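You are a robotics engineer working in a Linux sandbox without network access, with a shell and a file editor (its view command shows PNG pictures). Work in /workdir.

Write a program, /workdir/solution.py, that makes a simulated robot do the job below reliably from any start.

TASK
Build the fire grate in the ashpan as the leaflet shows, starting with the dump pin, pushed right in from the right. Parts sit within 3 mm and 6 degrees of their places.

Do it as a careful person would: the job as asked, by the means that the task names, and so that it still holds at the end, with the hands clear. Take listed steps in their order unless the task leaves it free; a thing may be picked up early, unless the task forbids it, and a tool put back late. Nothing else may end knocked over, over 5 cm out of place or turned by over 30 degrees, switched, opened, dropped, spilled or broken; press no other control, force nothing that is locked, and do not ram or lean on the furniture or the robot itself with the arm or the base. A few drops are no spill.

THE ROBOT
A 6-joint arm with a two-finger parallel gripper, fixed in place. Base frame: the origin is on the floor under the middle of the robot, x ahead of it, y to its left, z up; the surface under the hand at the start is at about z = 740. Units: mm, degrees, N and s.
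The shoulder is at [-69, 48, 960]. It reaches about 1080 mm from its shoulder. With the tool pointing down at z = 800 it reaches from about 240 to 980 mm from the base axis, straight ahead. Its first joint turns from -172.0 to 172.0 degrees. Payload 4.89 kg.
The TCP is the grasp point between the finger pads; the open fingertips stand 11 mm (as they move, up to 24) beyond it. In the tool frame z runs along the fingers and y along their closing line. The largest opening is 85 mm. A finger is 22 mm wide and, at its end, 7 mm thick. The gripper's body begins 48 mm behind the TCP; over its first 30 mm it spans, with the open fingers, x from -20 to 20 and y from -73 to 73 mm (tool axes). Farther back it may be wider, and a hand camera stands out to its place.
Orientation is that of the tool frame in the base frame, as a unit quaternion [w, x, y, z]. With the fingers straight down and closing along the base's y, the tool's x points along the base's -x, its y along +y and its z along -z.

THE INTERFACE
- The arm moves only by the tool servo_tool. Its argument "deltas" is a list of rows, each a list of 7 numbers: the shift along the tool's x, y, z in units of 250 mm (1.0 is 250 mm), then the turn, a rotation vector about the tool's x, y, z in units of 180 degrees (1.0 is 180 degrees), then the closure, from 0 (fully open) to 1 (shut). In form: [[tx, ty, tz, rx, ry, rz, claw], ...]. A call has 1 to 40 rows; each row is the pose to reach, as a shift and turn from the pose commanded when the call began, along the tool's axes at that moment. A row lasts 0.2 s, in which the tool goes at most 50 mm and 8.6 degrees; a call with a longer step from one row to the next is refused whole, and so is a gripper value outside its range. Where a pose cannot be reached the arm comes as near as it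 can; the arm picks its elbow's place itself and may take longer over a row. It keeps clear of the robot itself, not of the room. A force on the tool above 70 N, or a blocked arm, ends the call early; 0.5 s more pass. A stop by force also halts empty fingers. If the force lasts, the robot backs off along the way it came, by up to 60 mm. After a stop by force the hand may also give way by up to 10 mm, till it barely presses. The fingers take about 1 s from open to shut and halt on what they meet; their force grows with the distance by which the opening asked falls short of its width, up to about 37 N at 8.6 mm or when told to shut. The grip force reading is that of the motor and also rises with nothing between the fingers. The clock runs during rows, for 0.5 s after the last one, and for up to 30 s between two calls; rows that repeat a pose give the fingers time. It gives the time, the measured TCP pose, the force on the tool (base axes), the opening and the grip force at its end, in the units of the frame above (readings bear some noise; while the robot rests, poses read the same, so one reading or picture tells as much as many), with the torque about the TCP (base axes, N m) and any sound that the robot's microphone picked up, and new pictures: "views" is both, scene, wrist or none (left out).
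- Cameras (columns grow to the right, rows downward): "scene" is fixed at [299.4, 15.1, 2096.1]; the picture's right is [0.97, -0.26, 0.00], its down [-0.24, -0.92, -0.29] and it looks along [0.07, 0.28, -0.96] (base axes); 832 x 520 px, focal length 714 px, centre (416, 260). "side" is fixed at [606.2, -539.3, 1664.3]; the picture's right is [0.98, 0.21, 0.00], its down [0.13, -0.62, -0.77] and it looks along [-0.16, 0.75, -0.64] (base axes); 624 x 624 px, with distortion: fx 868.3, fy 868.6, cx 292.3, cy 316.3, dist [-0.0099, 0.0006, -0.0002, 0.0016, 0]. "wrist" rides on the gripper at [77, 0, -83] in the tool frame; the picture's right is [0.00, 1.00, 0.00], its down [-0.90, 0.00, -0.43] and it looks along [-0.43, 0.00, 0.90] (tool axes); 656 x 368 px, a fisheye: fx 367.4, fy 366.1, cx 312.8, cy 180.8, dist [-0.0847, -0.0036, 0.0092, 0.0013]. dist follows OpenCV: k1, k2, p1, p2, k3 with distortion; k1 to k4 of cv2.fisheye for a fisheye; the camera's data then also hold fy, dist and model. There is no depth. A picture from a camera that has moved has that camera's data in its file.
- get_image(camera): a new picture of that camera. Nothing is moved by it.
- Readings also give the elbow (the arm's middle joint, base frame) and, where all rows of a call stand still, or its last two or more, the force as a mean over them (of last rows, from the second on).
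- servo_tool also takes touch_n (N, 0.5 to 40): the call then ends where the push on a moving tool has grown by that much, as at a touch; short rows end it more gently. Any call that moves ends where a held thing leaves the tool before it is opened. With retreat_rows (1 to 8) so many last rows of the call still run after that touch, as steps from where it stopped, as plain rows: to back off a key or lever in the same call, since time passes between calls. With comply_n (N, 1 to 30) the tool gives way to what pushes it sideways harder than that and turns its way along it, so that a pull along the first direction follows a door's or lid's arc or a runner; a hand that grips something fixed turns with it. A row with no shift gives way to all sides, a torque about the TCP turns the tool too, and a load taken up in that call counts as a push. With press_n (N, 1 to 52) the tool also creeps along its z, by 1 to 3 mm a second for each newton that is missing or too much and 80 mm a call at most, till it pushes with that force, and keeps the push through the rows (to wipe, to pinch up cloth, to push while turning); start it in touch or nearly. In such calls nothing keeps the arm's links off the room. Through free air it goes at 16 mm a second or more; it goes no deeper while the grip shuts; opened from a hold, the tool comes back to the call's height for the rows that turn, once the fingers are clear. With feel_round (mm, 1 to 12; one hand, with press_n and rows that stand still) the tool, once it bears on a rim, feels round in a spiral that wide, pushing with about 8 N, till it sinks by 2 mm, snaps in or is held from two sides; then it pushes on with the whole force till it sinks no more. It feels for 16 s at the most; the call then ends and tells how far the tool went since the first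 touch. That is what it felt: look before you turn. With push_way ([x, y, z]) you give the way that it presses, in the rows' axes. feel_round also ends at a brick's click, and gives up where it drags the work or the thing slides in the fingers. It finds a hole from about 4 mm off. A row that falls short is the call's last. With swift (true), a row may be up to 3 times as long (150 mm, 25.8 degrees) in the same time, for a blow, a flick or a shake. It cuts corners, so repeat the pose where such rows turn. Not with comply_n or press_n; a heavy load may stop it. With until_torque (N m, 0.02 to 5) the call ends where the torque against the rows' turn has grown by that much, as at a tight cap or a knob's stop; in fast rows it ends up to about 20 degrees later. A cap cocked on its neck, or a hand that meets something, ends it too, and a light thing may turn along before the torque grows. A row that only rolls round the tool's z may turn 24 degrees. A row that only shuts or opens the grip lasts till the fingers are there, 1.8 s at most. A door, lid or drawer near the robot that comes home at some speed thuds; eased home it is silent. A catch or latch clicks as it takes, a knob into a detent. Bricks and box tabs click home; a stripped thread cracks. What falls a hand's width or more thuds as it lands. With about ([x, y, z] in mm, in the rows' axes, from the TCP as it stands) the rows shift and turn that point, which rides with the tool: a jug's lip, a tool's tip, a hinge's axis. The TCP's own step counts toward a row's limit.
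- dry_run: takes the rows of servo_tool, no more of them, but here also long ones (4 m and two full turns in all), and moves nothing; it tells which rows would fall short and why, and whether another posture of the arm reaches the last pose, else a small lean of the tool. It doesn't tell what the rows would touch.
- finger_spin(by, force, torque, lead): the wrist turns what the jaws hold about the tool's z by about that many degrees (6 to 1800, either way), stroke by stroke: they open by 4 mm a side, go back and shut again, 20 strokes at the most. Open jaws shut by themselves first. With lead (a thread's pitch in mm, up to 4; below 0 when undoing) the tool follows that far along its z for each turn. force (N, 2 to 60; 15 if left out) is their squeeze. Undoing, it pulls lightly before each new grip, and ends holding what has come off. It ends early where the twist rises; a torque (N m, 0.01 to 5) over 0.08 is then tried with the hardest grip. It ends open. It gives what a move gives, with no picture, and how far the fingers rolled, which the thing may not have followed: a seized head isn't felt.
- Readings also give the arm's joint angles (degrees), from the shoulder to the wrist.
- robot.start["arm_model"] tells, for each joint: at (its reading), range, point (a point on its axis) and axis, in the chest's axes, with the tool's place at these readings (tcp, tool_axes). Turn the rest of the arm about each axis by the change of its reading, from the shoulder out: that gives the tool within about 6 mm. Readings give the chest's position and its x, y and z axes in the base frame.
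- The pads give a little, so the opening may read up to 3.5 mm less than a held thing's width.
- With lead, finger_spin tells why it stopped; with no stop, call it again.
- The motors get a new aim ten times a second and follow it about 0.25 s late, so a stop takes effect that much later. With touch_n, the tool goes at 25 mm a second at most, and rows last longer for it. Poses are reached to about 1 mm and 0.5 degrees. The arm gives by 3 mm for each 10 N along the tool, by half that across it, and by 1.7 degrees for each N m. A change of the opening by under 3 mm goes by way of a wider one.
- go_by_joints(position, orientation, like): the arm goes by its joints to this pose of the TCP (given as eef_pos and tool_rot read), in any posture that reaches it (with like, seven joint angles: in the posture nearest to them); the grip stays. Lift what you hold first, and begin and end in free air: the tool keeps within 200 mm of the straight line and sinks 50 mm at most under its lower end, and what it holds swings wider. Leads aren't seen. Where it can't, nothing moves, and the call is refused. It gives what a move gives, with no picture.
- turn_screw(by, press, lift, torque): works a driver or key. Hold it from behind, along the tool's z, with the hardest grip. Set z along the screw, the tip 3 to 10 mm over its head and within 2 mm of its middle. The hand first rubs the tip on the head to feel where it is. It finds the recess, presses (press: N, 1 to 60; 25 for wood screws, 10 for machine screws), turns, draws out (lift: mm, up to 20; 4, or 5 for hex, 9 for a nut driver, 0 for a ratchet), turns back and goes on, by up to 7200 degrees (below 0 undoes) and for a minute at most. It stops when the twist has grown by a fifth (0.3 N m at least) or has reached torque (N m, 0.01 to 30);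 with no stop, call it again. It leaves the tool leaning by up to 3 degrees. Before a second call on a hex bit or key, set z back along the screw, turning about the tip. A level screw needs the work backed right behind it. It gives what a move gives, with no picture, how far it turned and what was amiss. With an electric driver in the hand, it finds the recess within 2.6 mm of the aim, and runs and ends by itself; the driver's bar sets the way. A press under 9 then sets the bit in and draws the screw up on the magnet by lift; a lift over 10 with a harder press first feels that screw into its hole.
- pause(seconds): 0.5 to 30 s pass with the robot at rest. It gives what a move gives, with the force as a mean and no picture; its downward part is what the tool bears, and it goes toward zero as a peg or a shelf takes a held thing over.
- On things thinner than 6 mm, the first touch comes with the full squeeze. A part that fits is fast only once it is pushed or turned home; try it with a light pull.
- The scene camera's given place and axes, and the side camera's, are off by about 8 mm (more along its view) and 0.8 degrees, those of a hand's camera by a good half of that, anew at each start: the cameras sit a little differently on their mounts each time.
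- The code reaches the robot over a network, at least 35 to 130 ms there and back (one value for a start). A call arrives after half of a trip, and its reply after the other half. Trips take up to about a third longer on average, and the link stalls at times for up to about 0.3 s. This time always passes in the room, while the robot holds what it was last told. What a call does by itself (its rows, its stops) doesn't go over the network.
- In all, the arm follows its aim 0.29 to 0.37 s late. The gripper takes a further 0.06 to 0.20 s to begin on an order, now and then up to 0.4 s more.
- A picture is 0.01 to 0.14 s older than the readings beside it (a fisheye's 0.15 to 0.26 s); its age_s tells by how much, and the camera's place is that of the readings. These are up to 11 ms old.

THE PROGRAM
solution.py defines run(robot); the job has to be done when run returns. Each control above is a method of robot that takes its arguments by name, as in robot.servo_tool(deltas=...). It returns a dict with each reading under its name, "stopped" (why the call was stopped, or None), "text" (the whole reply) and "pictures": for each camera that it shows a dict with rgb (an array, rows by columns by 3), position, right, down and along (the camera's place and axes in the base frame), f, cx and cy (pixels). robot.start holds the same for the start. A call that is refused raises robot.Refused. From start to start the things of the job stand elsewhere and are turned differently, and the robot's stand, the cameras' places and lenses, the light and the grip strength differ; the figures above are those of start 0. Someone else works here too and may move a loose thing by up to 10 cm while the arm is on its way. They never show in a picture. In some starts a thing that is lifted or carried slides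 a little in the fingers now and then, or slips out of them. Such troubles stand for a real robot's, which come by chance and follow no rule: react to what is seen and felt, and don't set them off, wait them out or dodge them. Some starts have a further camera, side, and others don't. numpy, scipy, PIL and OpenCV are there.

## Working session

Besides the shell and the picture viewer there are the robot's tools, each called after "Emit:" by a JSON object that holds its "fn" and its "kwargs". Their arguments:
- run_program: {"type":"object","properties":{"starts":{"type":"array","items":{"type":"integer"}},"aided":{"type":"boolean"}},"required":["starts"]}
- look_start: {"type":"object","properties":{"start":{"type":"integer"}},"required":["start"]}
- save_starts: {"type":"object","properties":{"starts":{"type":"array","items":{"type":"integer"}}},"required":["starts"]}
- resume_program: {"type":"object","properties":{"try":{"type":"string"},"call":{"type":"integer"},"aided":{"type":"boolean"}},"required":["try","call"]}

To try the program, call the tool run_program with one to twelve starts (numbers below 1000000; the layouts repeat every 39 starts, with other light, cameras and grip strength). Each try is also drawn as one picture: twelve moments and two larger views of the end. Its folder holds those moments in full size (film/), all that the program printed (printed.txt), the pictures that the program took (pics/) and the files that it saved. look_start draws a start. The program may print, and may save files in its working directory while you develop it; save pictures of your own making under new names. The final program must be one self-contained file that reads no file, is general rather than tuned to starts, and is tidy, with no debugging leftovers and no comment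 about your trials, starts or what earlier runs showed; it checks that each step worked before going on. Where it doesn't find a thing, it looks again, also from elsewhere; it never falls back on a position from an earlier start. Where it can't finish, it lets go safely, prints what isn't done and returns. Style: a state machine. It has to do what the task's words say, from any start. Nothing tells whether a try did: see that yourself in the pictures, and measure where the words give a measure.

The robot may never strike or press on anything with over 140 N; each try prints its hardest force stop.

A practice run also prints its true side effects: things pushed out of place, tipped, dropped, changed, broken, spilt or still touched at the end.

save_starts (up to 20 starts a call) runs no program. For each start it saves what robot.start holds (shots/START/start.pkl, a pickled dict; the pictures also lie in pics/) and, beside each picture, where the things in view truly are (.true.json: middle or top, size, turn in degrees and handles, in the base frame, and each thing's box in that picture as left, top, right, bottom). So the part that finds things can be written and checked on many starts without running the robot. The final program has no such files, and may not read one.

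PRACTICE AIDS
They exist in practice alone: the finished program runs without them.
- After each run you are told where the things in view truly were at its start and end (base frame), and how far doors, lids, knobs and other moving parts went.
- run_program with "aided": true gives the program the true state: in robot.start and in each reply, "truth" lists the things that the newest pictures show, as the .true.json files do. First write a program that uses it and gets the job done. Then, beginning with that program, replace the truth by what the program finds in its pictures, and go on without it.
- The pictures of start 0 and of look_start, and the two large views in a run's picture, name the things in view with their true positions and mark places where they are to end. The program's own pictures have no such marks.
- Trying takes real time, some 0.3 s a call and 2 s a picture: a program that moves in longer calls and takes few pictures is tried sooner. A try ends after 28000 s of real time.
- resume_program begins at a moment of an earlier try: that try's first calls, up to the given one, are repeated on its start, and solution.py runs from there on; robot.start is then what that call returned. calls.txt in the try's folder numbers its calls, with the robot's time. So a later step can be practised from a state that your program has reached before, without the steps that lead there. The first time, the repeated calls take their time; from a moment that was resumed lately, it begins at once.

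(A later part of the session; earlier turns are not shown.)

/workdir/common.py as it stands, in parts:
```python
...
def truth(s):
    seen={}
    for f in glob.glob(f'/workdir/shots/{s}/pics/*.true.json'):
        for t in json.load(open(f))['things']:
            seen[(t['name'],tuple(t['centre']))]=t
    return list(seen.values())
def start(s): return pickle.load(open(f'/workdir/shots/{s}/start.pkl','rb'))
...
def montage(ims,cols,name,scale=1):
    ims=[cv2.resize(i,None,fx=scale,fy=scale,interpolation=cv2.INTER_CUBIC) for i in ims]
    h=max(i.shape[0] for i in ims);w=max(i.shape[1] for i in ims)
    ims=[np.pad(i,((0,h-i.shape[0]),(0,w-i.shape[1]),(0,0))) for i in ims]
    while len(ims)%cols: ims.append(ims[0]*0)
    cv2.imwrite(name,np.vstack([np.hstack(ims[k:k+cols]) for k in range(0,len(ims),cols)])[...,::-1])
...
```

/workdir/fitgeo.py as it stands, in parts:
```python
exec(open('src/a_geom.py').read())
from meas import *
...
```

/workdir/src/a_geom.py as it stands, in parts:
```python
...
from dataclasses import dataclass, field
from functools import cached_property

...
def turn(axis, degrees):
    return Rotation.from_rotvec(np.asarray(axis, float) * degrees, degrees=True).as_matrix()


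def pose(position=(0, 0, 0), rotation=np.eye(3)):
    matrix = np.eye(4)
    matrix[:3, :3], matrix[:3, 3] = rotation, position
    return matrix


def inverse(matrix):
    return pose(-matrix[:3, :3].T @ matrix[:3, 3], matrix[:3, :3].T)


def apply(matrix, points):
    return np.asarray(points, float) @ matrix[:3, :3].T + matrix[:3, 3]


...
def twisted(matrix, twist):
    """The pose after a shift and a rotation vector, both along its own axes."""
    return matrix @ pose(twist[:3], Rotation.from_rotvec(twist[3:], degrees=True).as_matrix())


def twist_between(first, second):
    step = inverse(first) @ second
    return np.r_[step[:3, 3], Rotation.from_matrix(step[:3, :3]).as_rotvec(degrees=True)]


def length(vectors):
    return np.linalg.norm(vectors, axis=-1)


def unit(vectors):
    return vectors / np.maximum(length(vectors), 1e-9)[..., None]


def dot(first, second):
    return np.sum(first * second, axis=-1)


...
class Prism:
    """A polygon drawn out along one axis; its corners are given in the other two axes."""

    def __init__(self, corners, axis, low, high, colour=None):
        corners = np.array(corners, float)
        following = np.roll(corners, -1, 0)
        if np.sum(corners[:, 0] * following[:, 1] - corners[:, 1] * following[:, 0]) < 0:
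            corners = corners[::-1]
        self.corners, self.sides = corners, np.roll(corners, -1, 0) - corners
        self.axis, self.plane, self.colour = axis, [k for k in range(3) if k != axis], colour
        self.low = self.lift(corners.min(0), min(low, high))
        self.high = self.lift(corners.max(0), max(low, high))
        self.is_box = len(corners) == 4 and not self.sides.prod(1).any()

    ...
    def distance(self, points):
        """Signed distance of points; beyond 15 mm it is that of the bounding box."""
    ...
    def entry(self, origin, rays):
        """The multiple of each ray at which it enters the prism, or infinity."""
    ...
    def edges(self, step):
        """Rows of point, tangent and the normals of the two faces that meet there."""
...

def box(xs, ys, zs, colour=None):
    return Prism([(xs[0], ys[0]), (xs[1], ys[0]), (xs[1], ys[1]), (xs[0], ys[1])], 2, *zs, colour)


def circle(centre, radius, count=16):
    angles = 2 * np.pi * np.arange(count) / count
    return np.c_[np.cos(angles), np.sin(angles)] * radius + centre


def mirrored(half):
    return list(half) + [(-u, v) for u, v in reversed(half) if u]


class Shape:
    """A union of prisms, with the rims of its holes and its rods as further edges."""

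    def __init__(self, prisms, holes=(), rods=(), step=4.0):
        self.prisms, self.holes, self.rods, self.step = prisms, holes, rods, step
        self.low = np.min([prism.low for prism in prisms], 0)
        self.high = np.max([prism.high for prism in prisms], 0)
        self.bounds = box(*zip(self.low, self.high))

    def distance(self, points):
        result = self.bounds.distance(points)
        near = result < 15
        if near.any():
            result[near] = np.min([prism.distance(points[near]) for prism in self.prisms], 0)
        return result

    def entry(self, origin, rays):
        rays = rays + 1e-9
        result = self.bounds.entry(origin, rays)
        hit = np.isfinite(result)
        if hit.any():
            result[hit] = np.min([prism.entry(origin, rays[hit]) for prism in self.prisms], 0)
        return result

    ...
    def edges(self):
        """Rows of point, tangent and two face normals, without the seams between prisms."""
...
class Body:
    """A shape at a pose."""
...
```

View /workdir/v/a.png

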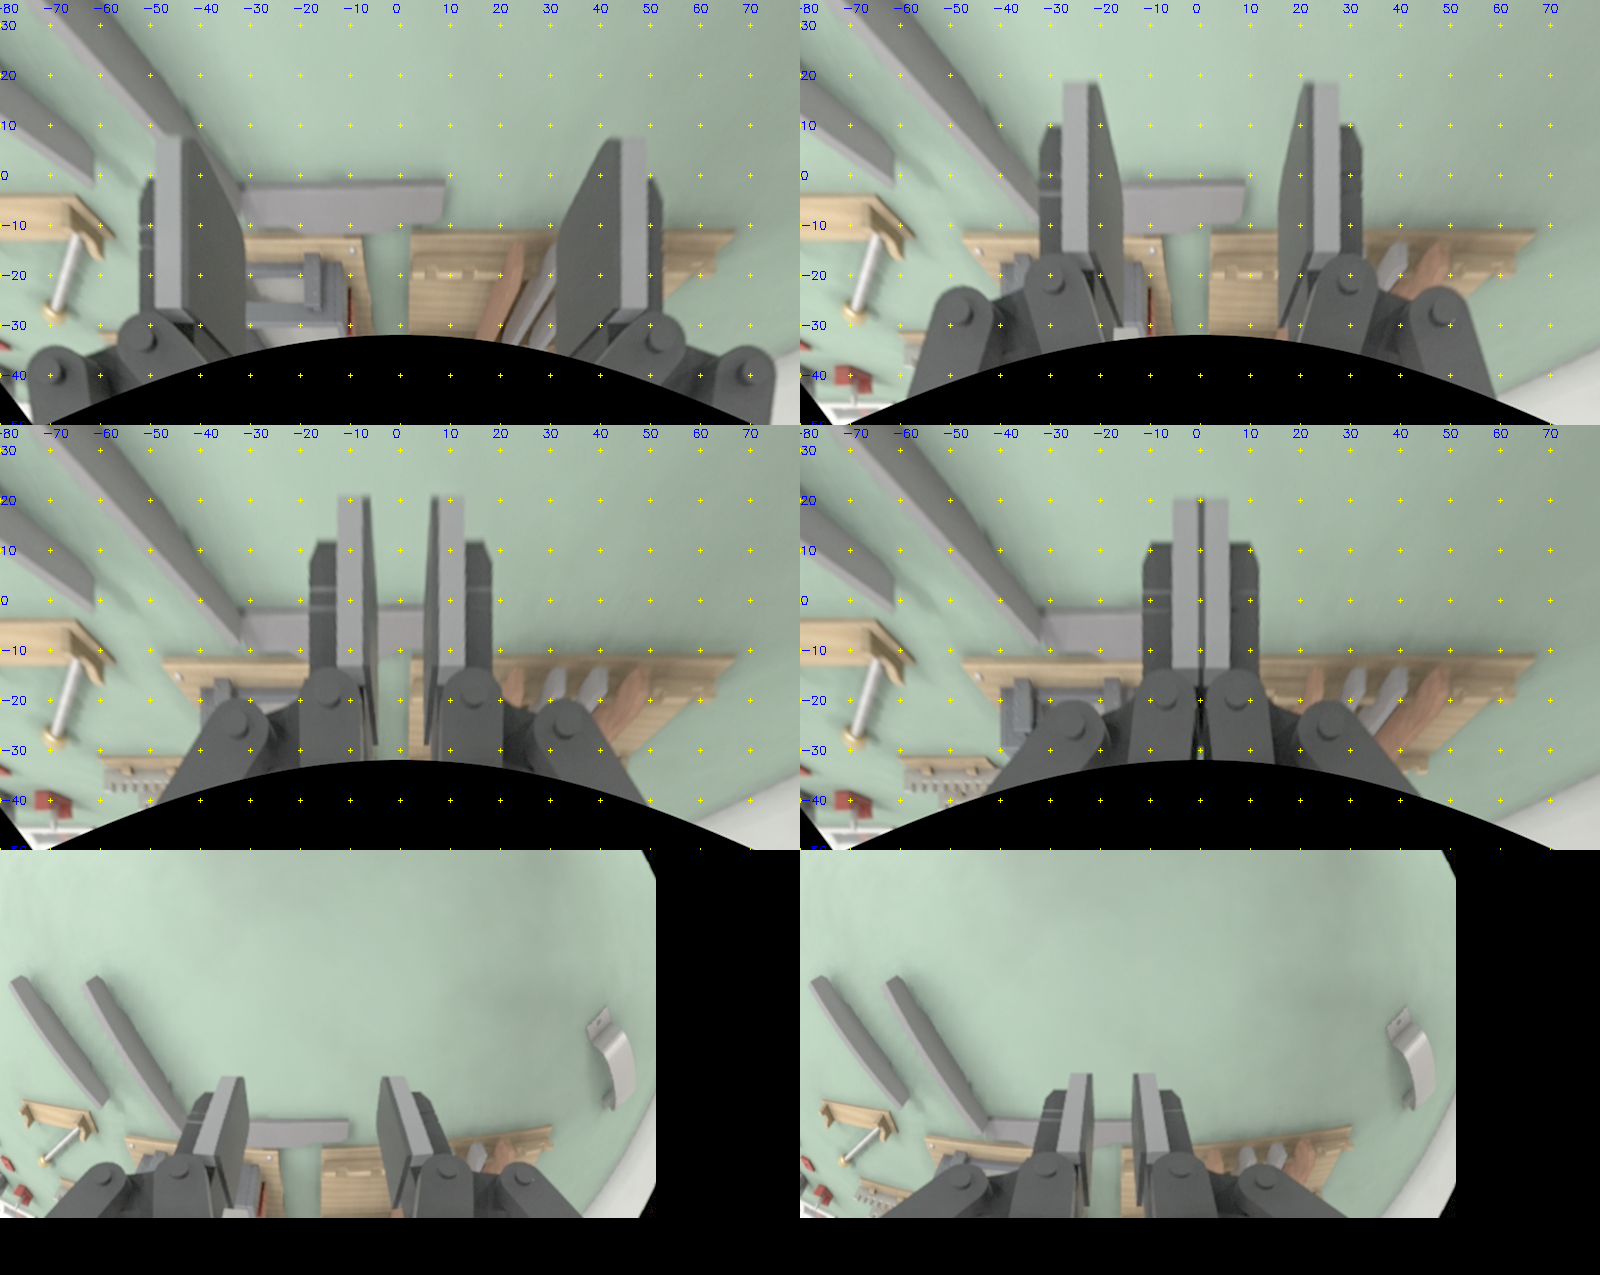

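```bash
cd /workdir; python3 - <<'E'
from common import *
ims=[]
for s in range(0,39,2):
    c=start(s)['pictures']['wrist'];ims.append(c['rgb'][::-1,::-1])
montage(ims,4,'v/a.png',.7)
for s in range(39):
  o=''
  for cam in('scene','wrist'):
    im=cv2.GaussianBlur(start(s)['pictures'][cam]['rgb'].astype(np.float32),(0,0),1)+6
    u=np.log(im[...,0]/im[...,1]);v=np.log(im[...,2]/im[...,1])
    g=(u<-.06)&(v<-.06)&(u+v<-.25)
    u0,v0=np.median(u[g]),np.median(v[g])
    w=(u-u0-(v-v0)>.4)&(u-u0<.8)
    o+=f' {cam} {g.mean():.2f} table {u0:.2f} {v0:.2f} sd {u[g].std():.3f} {v[g].std():.3f} G {np.median(im[...,1][g]):.0f} wood {np.median(u[w]-u0) if w.any() else 0:.2f} {np.median(v[w]-v0) if w.any() else 0:.2f}'
  if s%2==0:print(s,o)
E
```

```text
0  scene 0.38 table -0.14 -0.23 sd 0.014 0.010 G 129 wood 0.41 -0.15 wrist 0.59 table -0.19 -0.18 sd 0.013 0.010 G 128 wood 0.40 -0.16
2  scene 0.50 table -0.12 -0.20 sd 0.012 0.008 G 136 wood 0.41 -0.15 wrist 0.58 table -0.17 -0.17 sd 0.013 0.009 G 117 wood 0.39 -0.17
4  scene 0.40 table -0.14 -0.17 sd 0.011 0.009 G 115 wood 0.40 -0.15 wrist 0.03 table -0.16 -0.10 sd 0.005 0.005 G 91 wood 0.41 -0.13
6  scene 0.49 table -0.11 -0.24 sd 0.011 0.009 G 130 wood 0.40 -0.15 wrist 0.69 table -0.11 -0.22 sd 0.011 0.007 G 116 wood 0.40 -0.16
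8  scene 0.43 table -0.12 -0.22 sd 0.012 0.009 G 123 wood 0.41 -0.17 wrist 0.53 table -0.13 -0.21 sd 0.012 0.009 G 140 wood 0.39 -0.15
10  scene 0.52 table -0.23 -0.16 sd 0.017 0.011 G 111 wood 0.41 -0.15 wrist 0.53 table -0.20 -0.19 sd 0.016 0.013 G 109 wood 0.40 -0.17
12  scene 0.44 table -0.14 -0.22 sd 0.014 0.010 G 177 wood 0.41 -0.14 wrist 0.55 table -0.17 -0.21 sd 0.016 0.010 G 144 wood 0.40 -0.15
14  scene 0.48 table -0.16 -0.22 sd 0.014 0.009 G 122 wood 0.41 -0.15 wrist 0.35 table -0.16 -0.20 sd 0.013 0.009 G 117 wood 0.40 -0.17
16  scene 0.46 table -0.20 -0.18 sd 0.014 0.010 G 144 wood 0.41 -0.14 wrist 0.37 table -0.10 -0.24 sd 0.010 0.009 G 123 wood 0.40 -0.17
18  scene 0.34 table -0.17 -0.16 sd 0.013 0.014 G 154 wood 0.40 -0.14 wrist 0.47 table -0.11 -0.20 sd 0.012 0.013 G 153 wood 0.41 -0.16
20  scene 0.39 table -0.13 -0.16 sd 0.011 0.012 G 142 wood 0.41 -0.15 wrist 0.54 table -0.18 -0.17 sd 0.016 0.009 G 172 wood 0.41 -0.16
22  scene 0.37 table -0.14 -0.25 sd 0.013 0.011 G 98 wood 0.41 -0.16 wrist 0.75 table -0.15 -0.23 sd 0.013 0.009 G 127 wood 0.40 -0.16
24  scene 0.41 table -0.13 -0.24 sd 0.013 0.011 G 107 wood 0.40 -0.15 wrist 0.53 table -0.11 -0.26 sd 0.012 0.013 G 105 wood 0.40 -0.17
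26  scene 0.51 table -0.16 -0.23 sd 0.013 0.010 G 127 wood 0.39 -0.14 wrist 0.33 table -0.17 -0.24 sd 0.015 0.011 G 105 wood 0.40 -0.17
28  scene 0.51 table -0.20 -0.18 sd 0.015 0.012 G 132 wood 0.41 -0.15 wrist 0.43 table -0.21 -0.18 sd 0.018 0.010 G 136 wood 0.41 -0.15
30  scene 0.42 table -0.14 -0.25 sd 0.013 0.009 G 120 wood 0.41 -0.14 wrist 0.39 table -0.14 -0.24 sd 0.013 0.010 G 124 wood 0.41 -0.16
32  scene 0.41 table -0.21 -0.14 sd 0.017 0.010 G 118 wood 0.41 -0.15 wrist 0.57 table -0.24 -0.13 sd 0.018 0.012 G 117 wood 0.40 -0.17
34  scene 0.57 table -0.19 -0.16 sd 0.015 0.017 G 171 wood 0.39 -0.13 wrist 0.48 table -0.18 -0.14 sd 0.016 0.022 G 125 wood 0.40 -0.16
36  scene 0.42 table -0.20 -0.14 sd 0.014 0.009 G 118 wood 0.41 -0.14 wrist 0.50 table -0.18 -0.14 sd 0.012 0.012 G 117 wood 0.41 -0.18
38  scene 0.48 table -0.17 -0.20 sd 0.016 0.016 G 152 wood 0.41 -0.15 wrist 0.47 table -0.18 -0.17 sd 0.016 0.009 G 156 wood 0.42 -0.15
```

View /workdir/v/a.png

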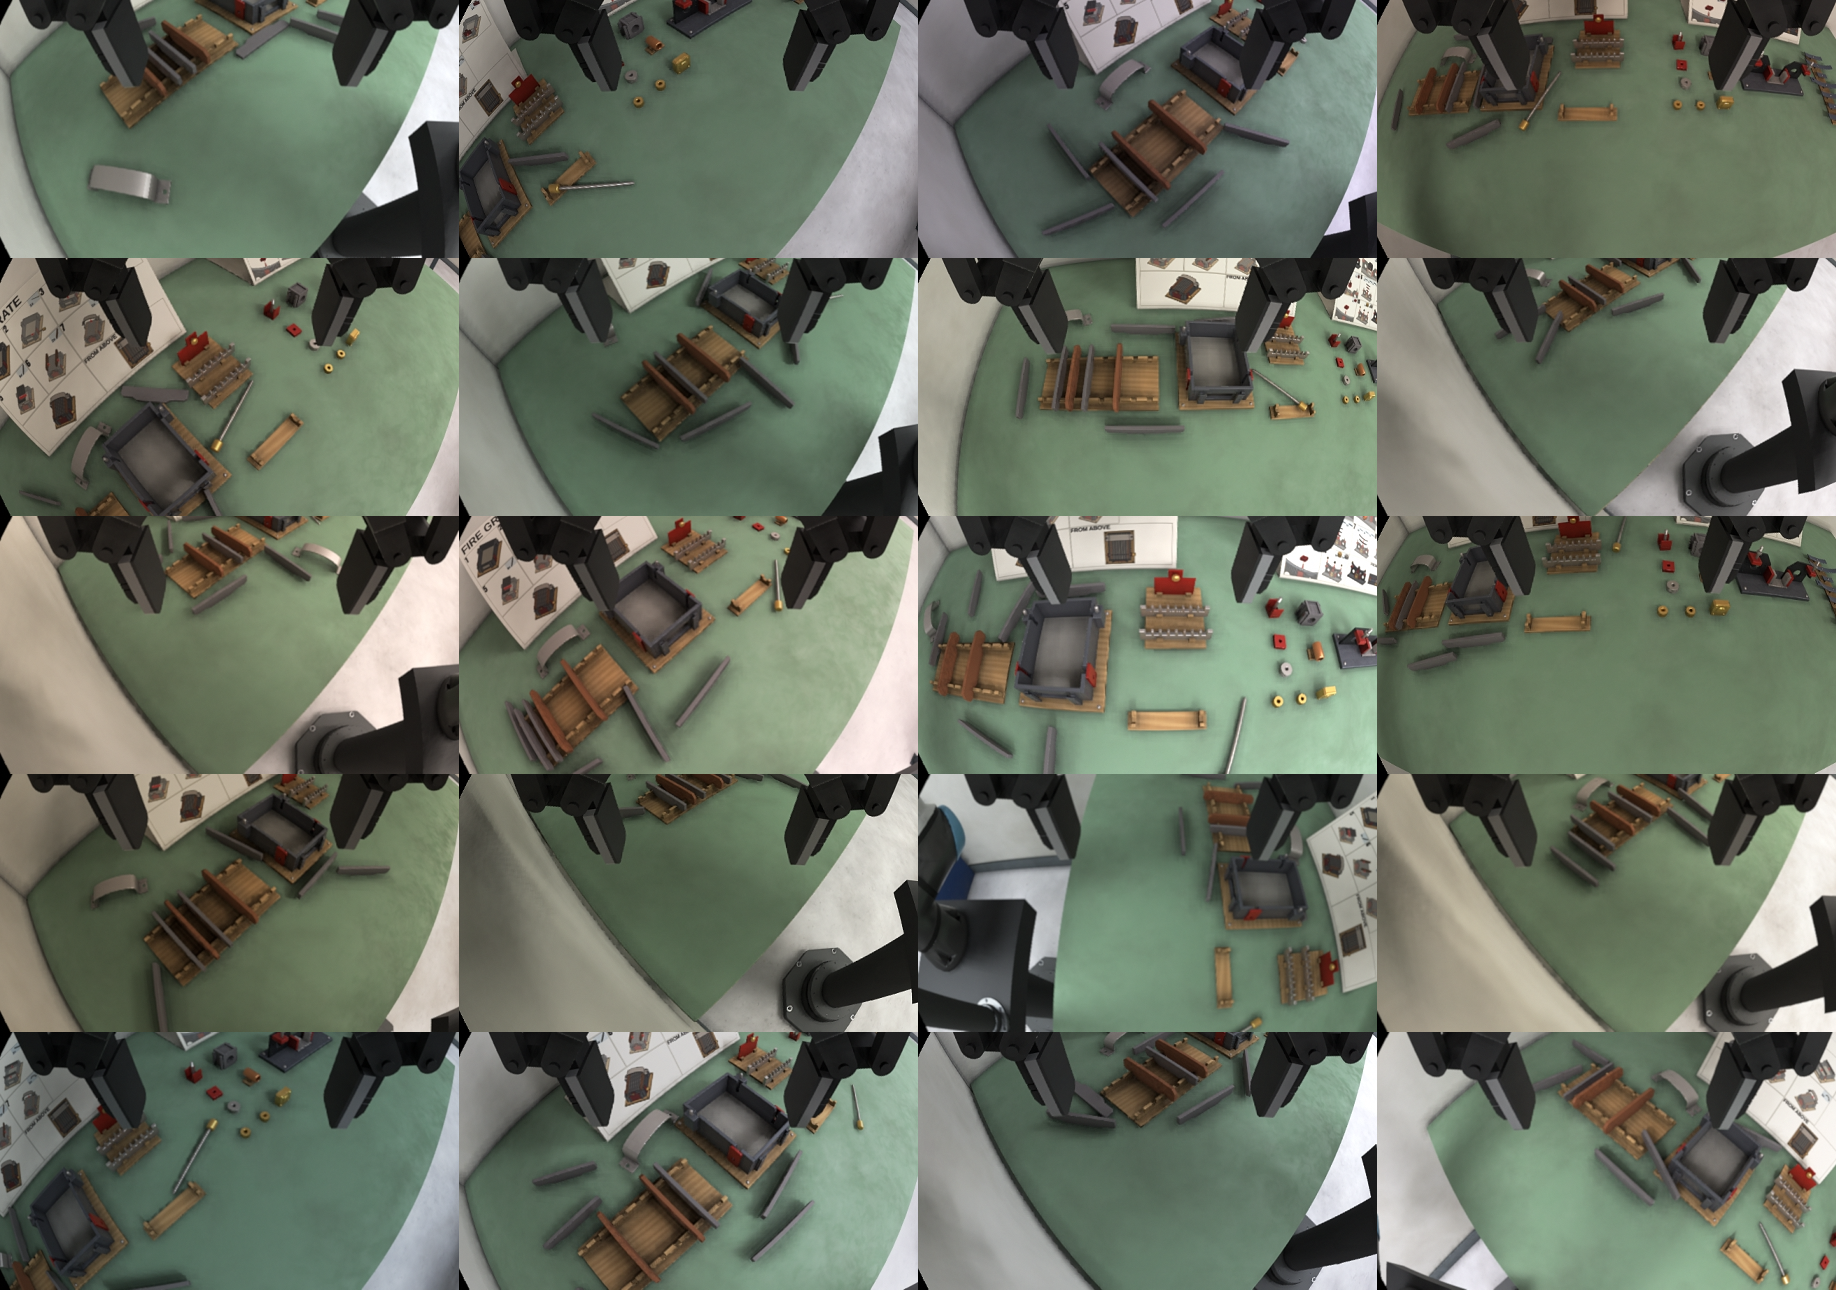

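```bash
cd /workdir; python3 - <<'E'
import re
s=open('src/a_geom.py').read()
s=s.replace("def __init__(self, corners, axis, low, high, colour=None):","def __init__(self, corners, axis, low, high):")
s=s.replace("self.axis, self.plane, self.colour = axis, [k for k in range(3) if k != axis], colour","self.axis, self.plane = axis, [k for k in range(3) if k != axis]")
s=s.replace("def box(xs, ys, zs, colour=None):","def box(xs, ys, zs):").replace("2, *zs, colour)","2, *zs)")
s=s.replace('''    def __init__(self, prisms, holes=(), rods=(), step=4.0):
        self.prisms, self.holes, self.rods, self.step = prisms, holes, rods, step''','''    def __init__(self, prisms, tint=None, holes=(), rods=(), step=4.0):
        self.prisms, self.tint, self.holes, self.rods, self.step = prisms, tint, holes, rods, step''')
s=s.replace("from functools import cached_property","from functools import cached_property, lru_cache")
open('src/a_geom.py','w').write(s)
E
cat > src/b_kit.py <<'E'
# ----------------------------------------------------------------------------------- the kit

# Tints are log(red / green) and log(blue / green), less those of the table.
WOOD, IRON, STEEL, GREY = (0.42, -0.16), (0.12, 0.27), (0.19, 0.16), (0.18, 0.19)
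BROWN, RED, BRASS = (0.62, -0.08), (1.35, 0.1), (0.4, -0.5)

RIM = 58.0
SLOT_Y = 45.0
HOLE = np.array([62.0, -SLOT_Y, 27.0])
NOTCH_X = np.arange(-42.0, 43.0, 12.0)
RACK_X, RACK_Y, RAIL_TOP = np.arange(-340.0, -129.0, 30.0), -35.0, 23.0


def notches(places, width, mouth, floor, top):
    """The corners of a top edge with chamfered notches, from right to left."""
    half = [(mouth / 2, top), (width / 2, top - 3), (width / 2, floor)]
    return [(place + u, v) for place in sorted(places, reverse=True) for u, v in mirrored(half)]


def ashpan_shape():
    side = ([(-77.5, 8), (77.5, 8), (77.5, RIM)] + notches([SLOT_Y], 6.7, 11, 30, RIM)
            + notches([-SLOT_Y], 6.7, 11, 18, RIM) + [(-77.5, RIM)])
    prisms = [box((-52, 52), (-71.5, 71.5), (8, 11)), box((-52, 52), (71.5, 77.5), (8, RIM)),
              box((-52, 52), (-77.5, -71.5), (8, 17)), box((-52, 52), (-77.5, -71.5), (41.5, RIM))]
    for k in (-1, 1):
        prisms += [Prism(side, 0, k * 52, k * 58),
                   box((k * 27.2, k * 52), (-77.5, -71.5), (17, 41.5)),
                   box((k * 58, k * 62), (-57, -33), (10.4, 56)),
                   box((k * 58, k * 71), (38.2, 62), (11, 57.6)),
                   Prism(circle((k * 64, 50), 2.9, 12), 2, 57.6, 70),
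                   box((k * 29, k * 42), (-84.6, -81.4), (8, 49.3)),
                   box((k * 35.6, k * 42), (-81.4, -77.5), (8, 49.3))]
    return Shape(prisms, IRON)


def wooden_shapes():
    rail = ([(-355, 6), (-115, 6), (-115, RAIL_TOP)] + notches(RACK_X, 8.4, 11, 16, RAIL_TOP)
            + [(-355, RAIL_TOP)])
    post = [(-117, 5), (-93, 5), (-93, 22)] + notches([-105], 8, 13, 15, 22) + [(-117, 22)]
    return [Shape([box((-76, 76), (-94, 81), (0, 7.8))], WOOD),
            Shape([box((-357, -113), (-95, 25), (0, 5.8)), Prism(rail, 1, -83, -77),
                   Prism(rail, 1, 7, 13)], WOOD),
            Shape([box((135, 235), (13, 137), (0, 5.8))], WOOD),
            Shape([box((112, 228), (-119, -91), (0, 4.8)), Prism(post, 0, 119, 125),
                   Prism(post, 0, 215, 221)], WOOD)]


ASHPAN = Body(ashpan_shape())
BOARDS = [Body(shape) for shape in wooden_shapes()]
LEAFLET = Body(Shape([Prism([(168, 0), (480, 0), (365, 280)], 0, -215, 215)]))
TABLE = Body(Shape([box((-2000, 2000), (-2000, 2000), (-50, 0))]))
FIXTURES = [ASHPAN, *BOARDS, LEAFLET]

# Every part has its length along x and its thickness along y, and stands on z = 0.
BELLY = [(30, 0), (40, 6), (64.5, 6), (70, 11.5)]
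FIRE_BAR = Shape([Prism(mirrored(BELLY + [(70, 28)]), 1, -3.5, 3.5)], GREY, step=3)
SIDE_BAR = Shape([Prism(mirrored(BELLY + [(70, 28), (61.5, 37)]), 1, -3.5, 3.5)], BROWN, step=3)
BEARER = Shape([Prism([(-57.4, 2), (-55.4, 0), (55.4, 0), (57.4, 2), (57.4, 26)]
                      + notches(NOTCH_X, 8.4, 11, 16, 26) + [(-57.4, 26)], 1, -3, 3)], STEEL, step=3)
DAMPER = Shape([Prism(mirrored([(32.5, 0), (34.8, 2.5), (34.8, 47), (12, 47), (12, 66)]), 1, -1.5, 1.5),
                Prism(circle((0, 55), 7), 1, -12.5, -6.5), Prism(circle((0, 55), 3), 1, -6.5, -1.5)],
               RED, step=3)
ARCH = Shape([Prism(mirrored([(0, 39.2), (15, 38.3), (30, 35.3), (44, 30), (48.5, 26.6), (51.6, 22),
                              (51.6, 1.6), (71, 1.6), (71, 0), (50, 0), (50, 21.5), (47.3, 25.5),
                              (43.2, 28.6), (29.6, 33.8), (14.8, 36.7), (0, 37.6)]), 1, -17, 17)],
             STEEL, holes=[((x, 0, 1.6), Z, 3.4) for x in (-64, 64)], step=3)
# The pin's origin is on its axis, where the shaft meets the head; its tip lies at x = -133.
PIN = Shape([Prism(circle((0, 0), 3, 12), 0, -133, 0), Prism(circle((0, 0), 8), 0, 0, 18)], STEEL,
            rods=[(-125, -2, 3, STEEL), (2, 16, 8, BRASS)], step=3)


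def fingertip(opening):
    """How far the fingertips stand beyond the TCP."""
    return float(np.interp(opening, (0, 17, 34, 50, 68, 85), (24, 24.1, 23.1, 20.8, 16.8, 11)))


@lru_cache(maxsize=None)
def hand_shape(opening, margin=0.0):
    """The gripper and its camera in the tool's frame; the first two prisms are the pads."""
    half, tip = opening / 2, fingertip(opening)
    pieces = [(11, half, half + 7.5, tip - 38, tip), (8, half + 7, half + 13, tip - 38, tip - 12),
              (20, half, half + 15, tip - 62, tip - 37), (15, half, half + 33, tip - 65, tip - 44),
              (20, 0, max(half + 33, 63), -105, tip - 62), (38, 0, 38, -150, -72), (50, 0, 50, -300, -150)]
    prisms = [box((-x - margin, x + margin), (k * (inner - margin), k * (outer + margin)), (back, front + margin))
              for x, inner, outer, back, front in pieces for k in (-1, 1)]
    if not margin:
        prisms += [box((55, 102), (-22, 22), (-122, -68)), box((-68, -35), (-35, 35), (-160, -90))]
    return Shape(prisms, step=5)


E
cat > src/c_vision.py <<'E'
# ------------------------------------------------------------------------------------ vision

class View:
    """A picture, with the pose of the camera that took it."""

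    def __init__(self, picture, tool=None, opening=0.0):
        self.focal = np.array([picture["f"], picture.get("fy", picture["f"])])
        self.centre = np.array([picture["cx"], picture["cy"]])
        self.model, self.distortion = picture.get("model"), np.array(picture.get("dist", np.zeros(5)))
        self.pose = pose(picture["position"], np.c_[picture["right"], picture["down"], picture["along"]])
        self.tool, self.hand = tool, []
        self.opening = opening
        rgb = np.asarray(picture["rgb"], np.float32)
        self.image = cv2.GaussianBlur(rgb, (0, 0), 0.6)
        smooth = cv2.GaussianBlur(rgb, (0, 0), 0.8) + 6
        self.chroma = np.log(smooth[..., [0, 2]] / smooth[..., [1]])
        self.table_tint = np.zeros(2, np.float32)

    def place(self, tool, mount):
        """Sets a wrist view's pose from that of the tool in the frame of the work."""
        self.pose = tool @ mount
        self.hand = [Body(hand_shape(round(self.opening), 1.0), tool)]

    def find_table_tint(self):
        chroma = self.chroma[::2, ::2].reshape(-1, 2)
        green = chroma[(chroma[:, 0] < -0.04) & (chroma[:, 1] < 0) & (chroma.sum(1) < -0.17)]
        return np.median(green, 0) if len(green) else np.float32((-0.16, -0.2))

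    def likeness(self, tint, chroma=None):
        """For each pixel, how much it looks like the tint, from 0 to 1."""
        chroma = (self.chroma if chroma is None else chroma) - self.table_tint
        gap = length(chroma - np.float32(tint)) / np.float32(0.5 * np.hypot(*tint))
        return 1 / (1 + gap ** 6)

    def project(self, points):
        x, y, z = np.moveaxis(apply(inverse(self.pose), points), -1, 0)
        if self.model == "fisheye":
            radius = np.maximum(np.hypot(x, y), 1e-9)
            angle = np.minimum(np.arctan2(radius, z), 1.4)
            scale = angle * np.polyval([*self.distortion[::-1], 1], angle ** 2) / radius
        else:
            z = np.maximum(z, 1.0)
            scale = (1 + self.distortion[0] * np.minimum((x * x + y * y) / z ** 2, 1)) / z
        return (np.stack([x * scale, y * scale], -1) * self.focal + self.centre).astype(np.float32)

    def shows(self, points, blockers=(), border=4):
        """Which of the points lie in the picture with nothing in front of them."""
        pixels, size = self.project(points), np.array(self.image.shape[1::-1])
        seen = ((pixels > border) & (pixels < size - border)).all(1)
        rays = points - self.pose[:3, 3]
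        seen &= unit(rays) @ self.pose[:3, 2] > 0.5
        for blocker in [*self.hand, *blockers]:
            seen[seen] = (blocker.entry(self.pose[:3, 3], rays[seen]) - 1) * length(rays[seen]) > -1.0
        return seen


def sample(image, pixels):
    """The image at a grid of pixels, zero outside."""
    pixels = np.asarray(pixels, np.float32)
    return cv2.remap(image, pixels[..., 0], pixels[..., 1], cv2.INTER_LINEAR)


def outline(body, eye):
    """The body's edges as seen from a place: points, tangents, outward normals, tints.

    The tint is that inside a silhouette edge, and zero at an edge between two visible faces.
    """
    shape, eye = body.shape, apply(inverse(body.pose), eye)
    point, tangent, first, second = shape.edges.transpose(1, 0, 2)
    ray = unit(eye - point)
    a, b = dot(first, ray), dot(second, ray)
    silhouette = a * b < 0
    keep = silhouette | ((np.minimum(a, b) > 0.15) & (dot(first, second) < 0.7))
    outward, tint = first + second, silhouette[:, None] * np.array(shape.tint)
    if shape.rods:
        keep &= silhouette & (abs(tangent[:, 0]) < 0.5) & (point[:, 0] > 1)
        tint[:] = shape.rods[-1][3]
    rows = [np.hstack([point, tangent, outward, tint])[keep]]
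    for start, end, radius, rod_tint in shape.rods:
        side = unit(np.cross(X, eye))
        rows += [[np.r_[X * x + k * radius * side, X, k * side, rod_tint]
                  for x in np.arange(start, end, shape.step)] for k in (-1, 1)]
    rows = np.vstack(rows)
    rows = rows[length(np.cross(unit(eye - rows[:, :3]), rows[:, 3:6])) > 0.3]
    rotation = body.pose[:3, :3].T
    return apply(body.pose, rows[:, :3]), rows[:, 3:6] @ rotation, rows[:, 6:9] @ rotation, rows[:, 9:]


@dataclass
class Matches:
    """Edge points, with the way across each edge in pixels per mm and the picture's edge along it."""
    points: np.ndarray
    across: np.ndarray
    offset: np.ndarray
    weight: np.ndarray
    silhouette: np.ndarray

    def slopes(self, frame):
        """How the offsets change with a twist along the axes of a frame."""
        rotation = frame[:3, :3]
        lever = np.cross(self.points - frame[:3, 3], self.across)
        return np.hstack([self.across @ rotation, np.radians(lever @ rotation)])


def match_edges(view, body, blockers, reach):
    """Looks for each visible edge of the body within so many pixels of where it should be."""
    eye = view.pose[:3, 3]
    points, tangents, outward, tints = outline(body, eye)
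    seen = view.shows(points, [body, *blockers], 4 + reach)
    if reach > 4:
        seen &= tints.any(1)
    points, tangents, outward, tints = points[seen], tangents[seen], outward[seen], tints[seen]
    if not len(points):
        return Matches(points, points, np.zeros(0), np.zeros(0), np.zeros(0, bool))
    across = unit(np.cross(points - eye, tangents))
    across *= np.where(dot(across, outward) < 0, -1, 1)[:, None]
    pixel_size = length(points - eye)[:, None] / view.focal[0]
    pixels = view.project(points)
    out = view.project(points + across * pixel_size) - pixels
    along = unit(view.project(points + tangents) - pixels)
    steps = np.arange(-np.ceil(reach) - 2.5, np.ceil(reach) + 2.6, 0.5)
    grid = pixels[:, None] + out[:, None] * steps[:, None]
    profile = np.mean([sample(view.image, grid + k * along[:, None]) for k in (-2, -1, 0, 1, 2)], 0)
    slope = length(profile[:, 2:] - profile[:, :-2]) / np.sqrt(profile[:, 1:-1].mean(2) + 20)
    before, peak, after = slope[:, 3:-5], slope[:, 4:-4], slope[:, 5:-3]
    steps = steps[5:-5]
    score = ((peak > before) & (peak >= after) & (peak > 0.35)) * np.minimum(peak, 2.5) ** 0.5
    score = score * np.exp(-(steps / reach) ** 2)
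    silhouette = tints.any(1)
    chroma = np.mean([sample(view.chroma, grid + k * along[:, None]) for k in (-2, 0, 2)], 0)
    for tint in np.unique(tints[silhouette], axis=0):
        rows = (tints == tint).all(1)
        like = view.likeness(tint, chroma[rows])
        score[rows] *= (0.02 + like[:, 1:-9]) * (1.15 - like[:, 10:])
    best = np.arange(len(points)), score.argmax(1)
    refined = 0.25 * (before[best] - after[best]) / (before[best] - 2 * peak[best] + after[best] - 1e-9)
    weight = np.minimum(score[best] * np.exp((steps[best[1]] / reach) ** 2), 1)
    return Matches(points, across / pixel_size, steps[best[1]] + np.clip(refined, -0.5, 0.5), weight, silhouette)


def robust_step(slopes, offset, weight, reach, gap, slack):
    """The step that best explains the offsets, given that the prior guess lies at the gap."""
    step, noise = np.zeros(slopes.shape[1]), 1.0 + 0.3 * reach
    for width in reach * np.array([1.5, 1, 0.7, 0.5, 0.5, 0.5]):
        trust = weight / (1 + ((offset - slopes @ step) / width) ** 2) ** 2 / noise ** 2
        weighted = slopes.T * trust
        step = np.linalg.solve(weighted @ slopes + np.diag(slack ** -2.0), weighted @ offset + gap / slack ** 2)
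    return step


def joined(matches):
    return Matches(*(np.concatenate(column) for column in zip(*(vars(m).values() for m in matches))))


def fit(body, views, blockers, slack, reaches=(7, 5, 3, 2, 1.5)):
    """Moves the body onto its edges in the views; gives the share of its outline that fits.

    The slack tells how far off the body may be along and about its own axes.
    """
    guess, slack = body.pose, np.array(slack, float)
    for reach in reaches:
        found = joined([match_edges(view, body, blockers, reach) for view in views])
        slopes = found.slopes(body.pose)
        step = robust_step(slopes, found.offset, found.weight, reach, twist_between(body.pose, guess), slack)
        body.pose = twisted(body.pose, step)
    close = (abs(found.offset - slopes @ step) < 1.0) * np.minimum(found.weight / 0.12, 1)
    return close[found.silhouette].sum() / max(found.silhouette.sum(), 25)


def calibrate(views, kit, mount, reaches):
    """Fits the kit's pose and the wrist camera's mount to the fixtures in the views."""
    slack = np.array([30, 30, 30, 0.01, 0.01, 5, 8, 8, 16, 1, 1, 1])
    for reach in reaches:
        slopes, matches = [], []
        for view in views:
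            view.place(inverse(kit) @ view.tool, mount)
            for body in BOARDS + [ASHPAN] * (reach < 8):
                matches.append(match_edges(view, body, [ASHPAN] * (body is not ASHPAN), reach))
                slopes.append(np.hstack([matches[-1].slopes(pose()), -matches[-1].slopes(view.pose)]))
        found, slopes = joined(matches), np.vstack(slopes)
        step = robust_step(slopes, found.offset, found.weight, reach, np.zeros(12), slack)
        kit, mount = twisted(kit, step[:6]), twisted(mount, step[6:])
    for view in views:
        view.place(inverse(kit) @ view.tool, mount)
    return kit, mount, np.average(abs(found.offset - slopes @ step) < 0.7, weights=found.weight + 1e-9)


def plan_grid(low, high, step, height):
    xs, ys = np.meshgrid(np.arange(low[0], high[0], step), np.arange(low[1], high[1], step))
    return np.stack([xs, ys, np.full(xs.shape, float(height))], -1)


def turned_templates(template, reach, step, yaws):
    """The template, a function of points, on a square grid for each of the yaws."""
    cells = round(reach / step)
    grid = plan_grid((-cells * step,) * 2, ((cells + 0.5) * step,) * 2, step, 0)
    for yaw in yaws:
        yield template(grid.reshape(-1, 3) @ turn(Z, yaw)).reshape(grid.shape[:2]).astype(np.float32)


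def find_kit(view, around, span, step, yaws):
    """Finds the pattern of the wooden boards on the table; gives the kit's pose and a score."""
    def boards(points):
        gap = np.min([board.distance(points + 3 * Z) for board in BOARDS], 0)
        wooden = (gap < 0) & (ASHPAN.distance(points + 10 * Z) > 0)
        return (wooden - 0.5 * (~wooden & (gap < 14))) / wooden.sum()

    grid = plan_grid(around[:2] - span, around[:2] + span, step, around[2] + 8)
    wood = sample(cv2.GaussianBlur(view.likeness(WOOD), (0, 0), 1), view.project(grid))
    best = 0.0, pose()
    for yaw, template in zip(yaws, turned_templates(boards, 385, step, yaws)):
        _, score, _, (column, row) = cv2.minMaxLoc(cv2.filter2D(wood, -1, template, borderType=cv2.BORDER_CONSTANT))
        if score > best[0]:
            best = score, pose(grid[row, column] - 8 * Z, turn(Z, yaw))
    return best[1], best[0]


E
cat > load.py <<'E'
import glob,pickle,time,os,sys
for _f in sorted(glob.glob('/workdir/src/[a-y]_*.py')): exec(compile(open(_f).read(),_f,'exec'))
from common import truth,start,montage,ld
np.set_printoptions(precision=2,suppress=True,linewidth=170)
def true_kit(s):
    d=[t for t in truth(s%39) if t['name']=='red damper'][0];K=turn(Z,d['yaw'])
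    return pose(np.r_[d['centre'][:2],740]+K@[-185.4,-114.5,0],K)
E
python3 - <<'E'
from load import *
for s in range(39):
    v=View(start(s)['pictures']['scene']);v.table_tint=v.find_table_tint();t=time.time()
    k,sc=find_kit(v,np.array([0,0,740.]),1300,7,np.arange(-180,180,4))
    print(s,round(sc,2),twist_between(true_kit(s),k)[[0,1,5]],round(time.time()-t,1),end=' | ' if s%3<2 else '\n')
E
```

```text
0 0.7 [-5.52 31.06  1.  ] 1.4 | 1 0.73 [ 1.4  1.5 -2. ] 1.2 | 2 0.74 [-5.52  1.36  1.  ] 1.2
3 0.73 [ 8.4 22.5 -2. ] 1.2 | 4 0.73 [-10.47  -3.59   1.  ] 1.2 | 5 0.73 [-14.     1.36   1.  ] 1.3
6 0.73 [  5.4 -20.5  -2. ] 1.4 | 7 0.74 [-6.23  0.66  1.  ] 1.3 | 8 0.75 [-18.95   6.31   1.  ] 1.2
9 0.72 [-10.47  -3.59   1.  ] 1.2 | 10 0.67 [ 4.38 -8.54  1.  ] 1.2 | 11 0.75 [2.97 1.36 1.  ] 1.2
12 0.65 [-11.6 -19.5  -2. ] 1.5 | 13 0.73 [-1.98  4.9   1.  ] 1.3 | 14 0.72 [9.33 4.9  1.  ] 1.2
15 0.71 [-5.52  1.36  1.  ] 1.2 | 16 0.73 [-6.93  9.85 -3.  ] 1.2 | 17 0.78 [4.38 1.36 1.  ] 1.3
18 0.65 [-4.81  0.66  1.  ] 1.3 | 19 0.67 [-5.52  1.36  1.  ] 1.2 | 20 0.77 [ 3.4 18.5  2. ] 1.2
21 0.76 [10.4 -9.5 -2. ] 1.2 | 22 0.73 [17.4  2.5 -2. ] 1.2 | 23 0.76 [ -6.23 -10.66   1.  ] 1.5
24 0.68 [-5.52 -0.05  1.  ] 1.4 | 25 0.69 [9.33 6.31 1.  ] 1.3 | 26 0.71 [  4.38 -19.85   1.  ] 1.3
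27 0.66 [15.69 -0.05  1.  ] 1.3 | 28 0.79 [-11.6  12.5   0. ] 1.2 | 29 0.72 [0.85 6.31 1.  ] 1.4
30 0.71 [9.33 4.9  1.  ] 1.3 | 31 0.78 [5.09 0.66 1.  ] 1.2 | 32 0.76 [-5.52 -0.05  1.  ] 1.2
33 0.71 [-16.83 -19.85   1.  ] 1.2 | 34 0.62 [14.28  1.36 -3.  ] 1.2 | 35 0.76 [ 5.09 10.56  1.  ] 1.3
36 0.77 [ -9.76 -14.19   1.  ] 1.2 | 37 0.65 [ 3.67 -9.24  1.  ] 1.2 | 38 0.73 [  1.55 -21.26  -1.  ] 1.2
```

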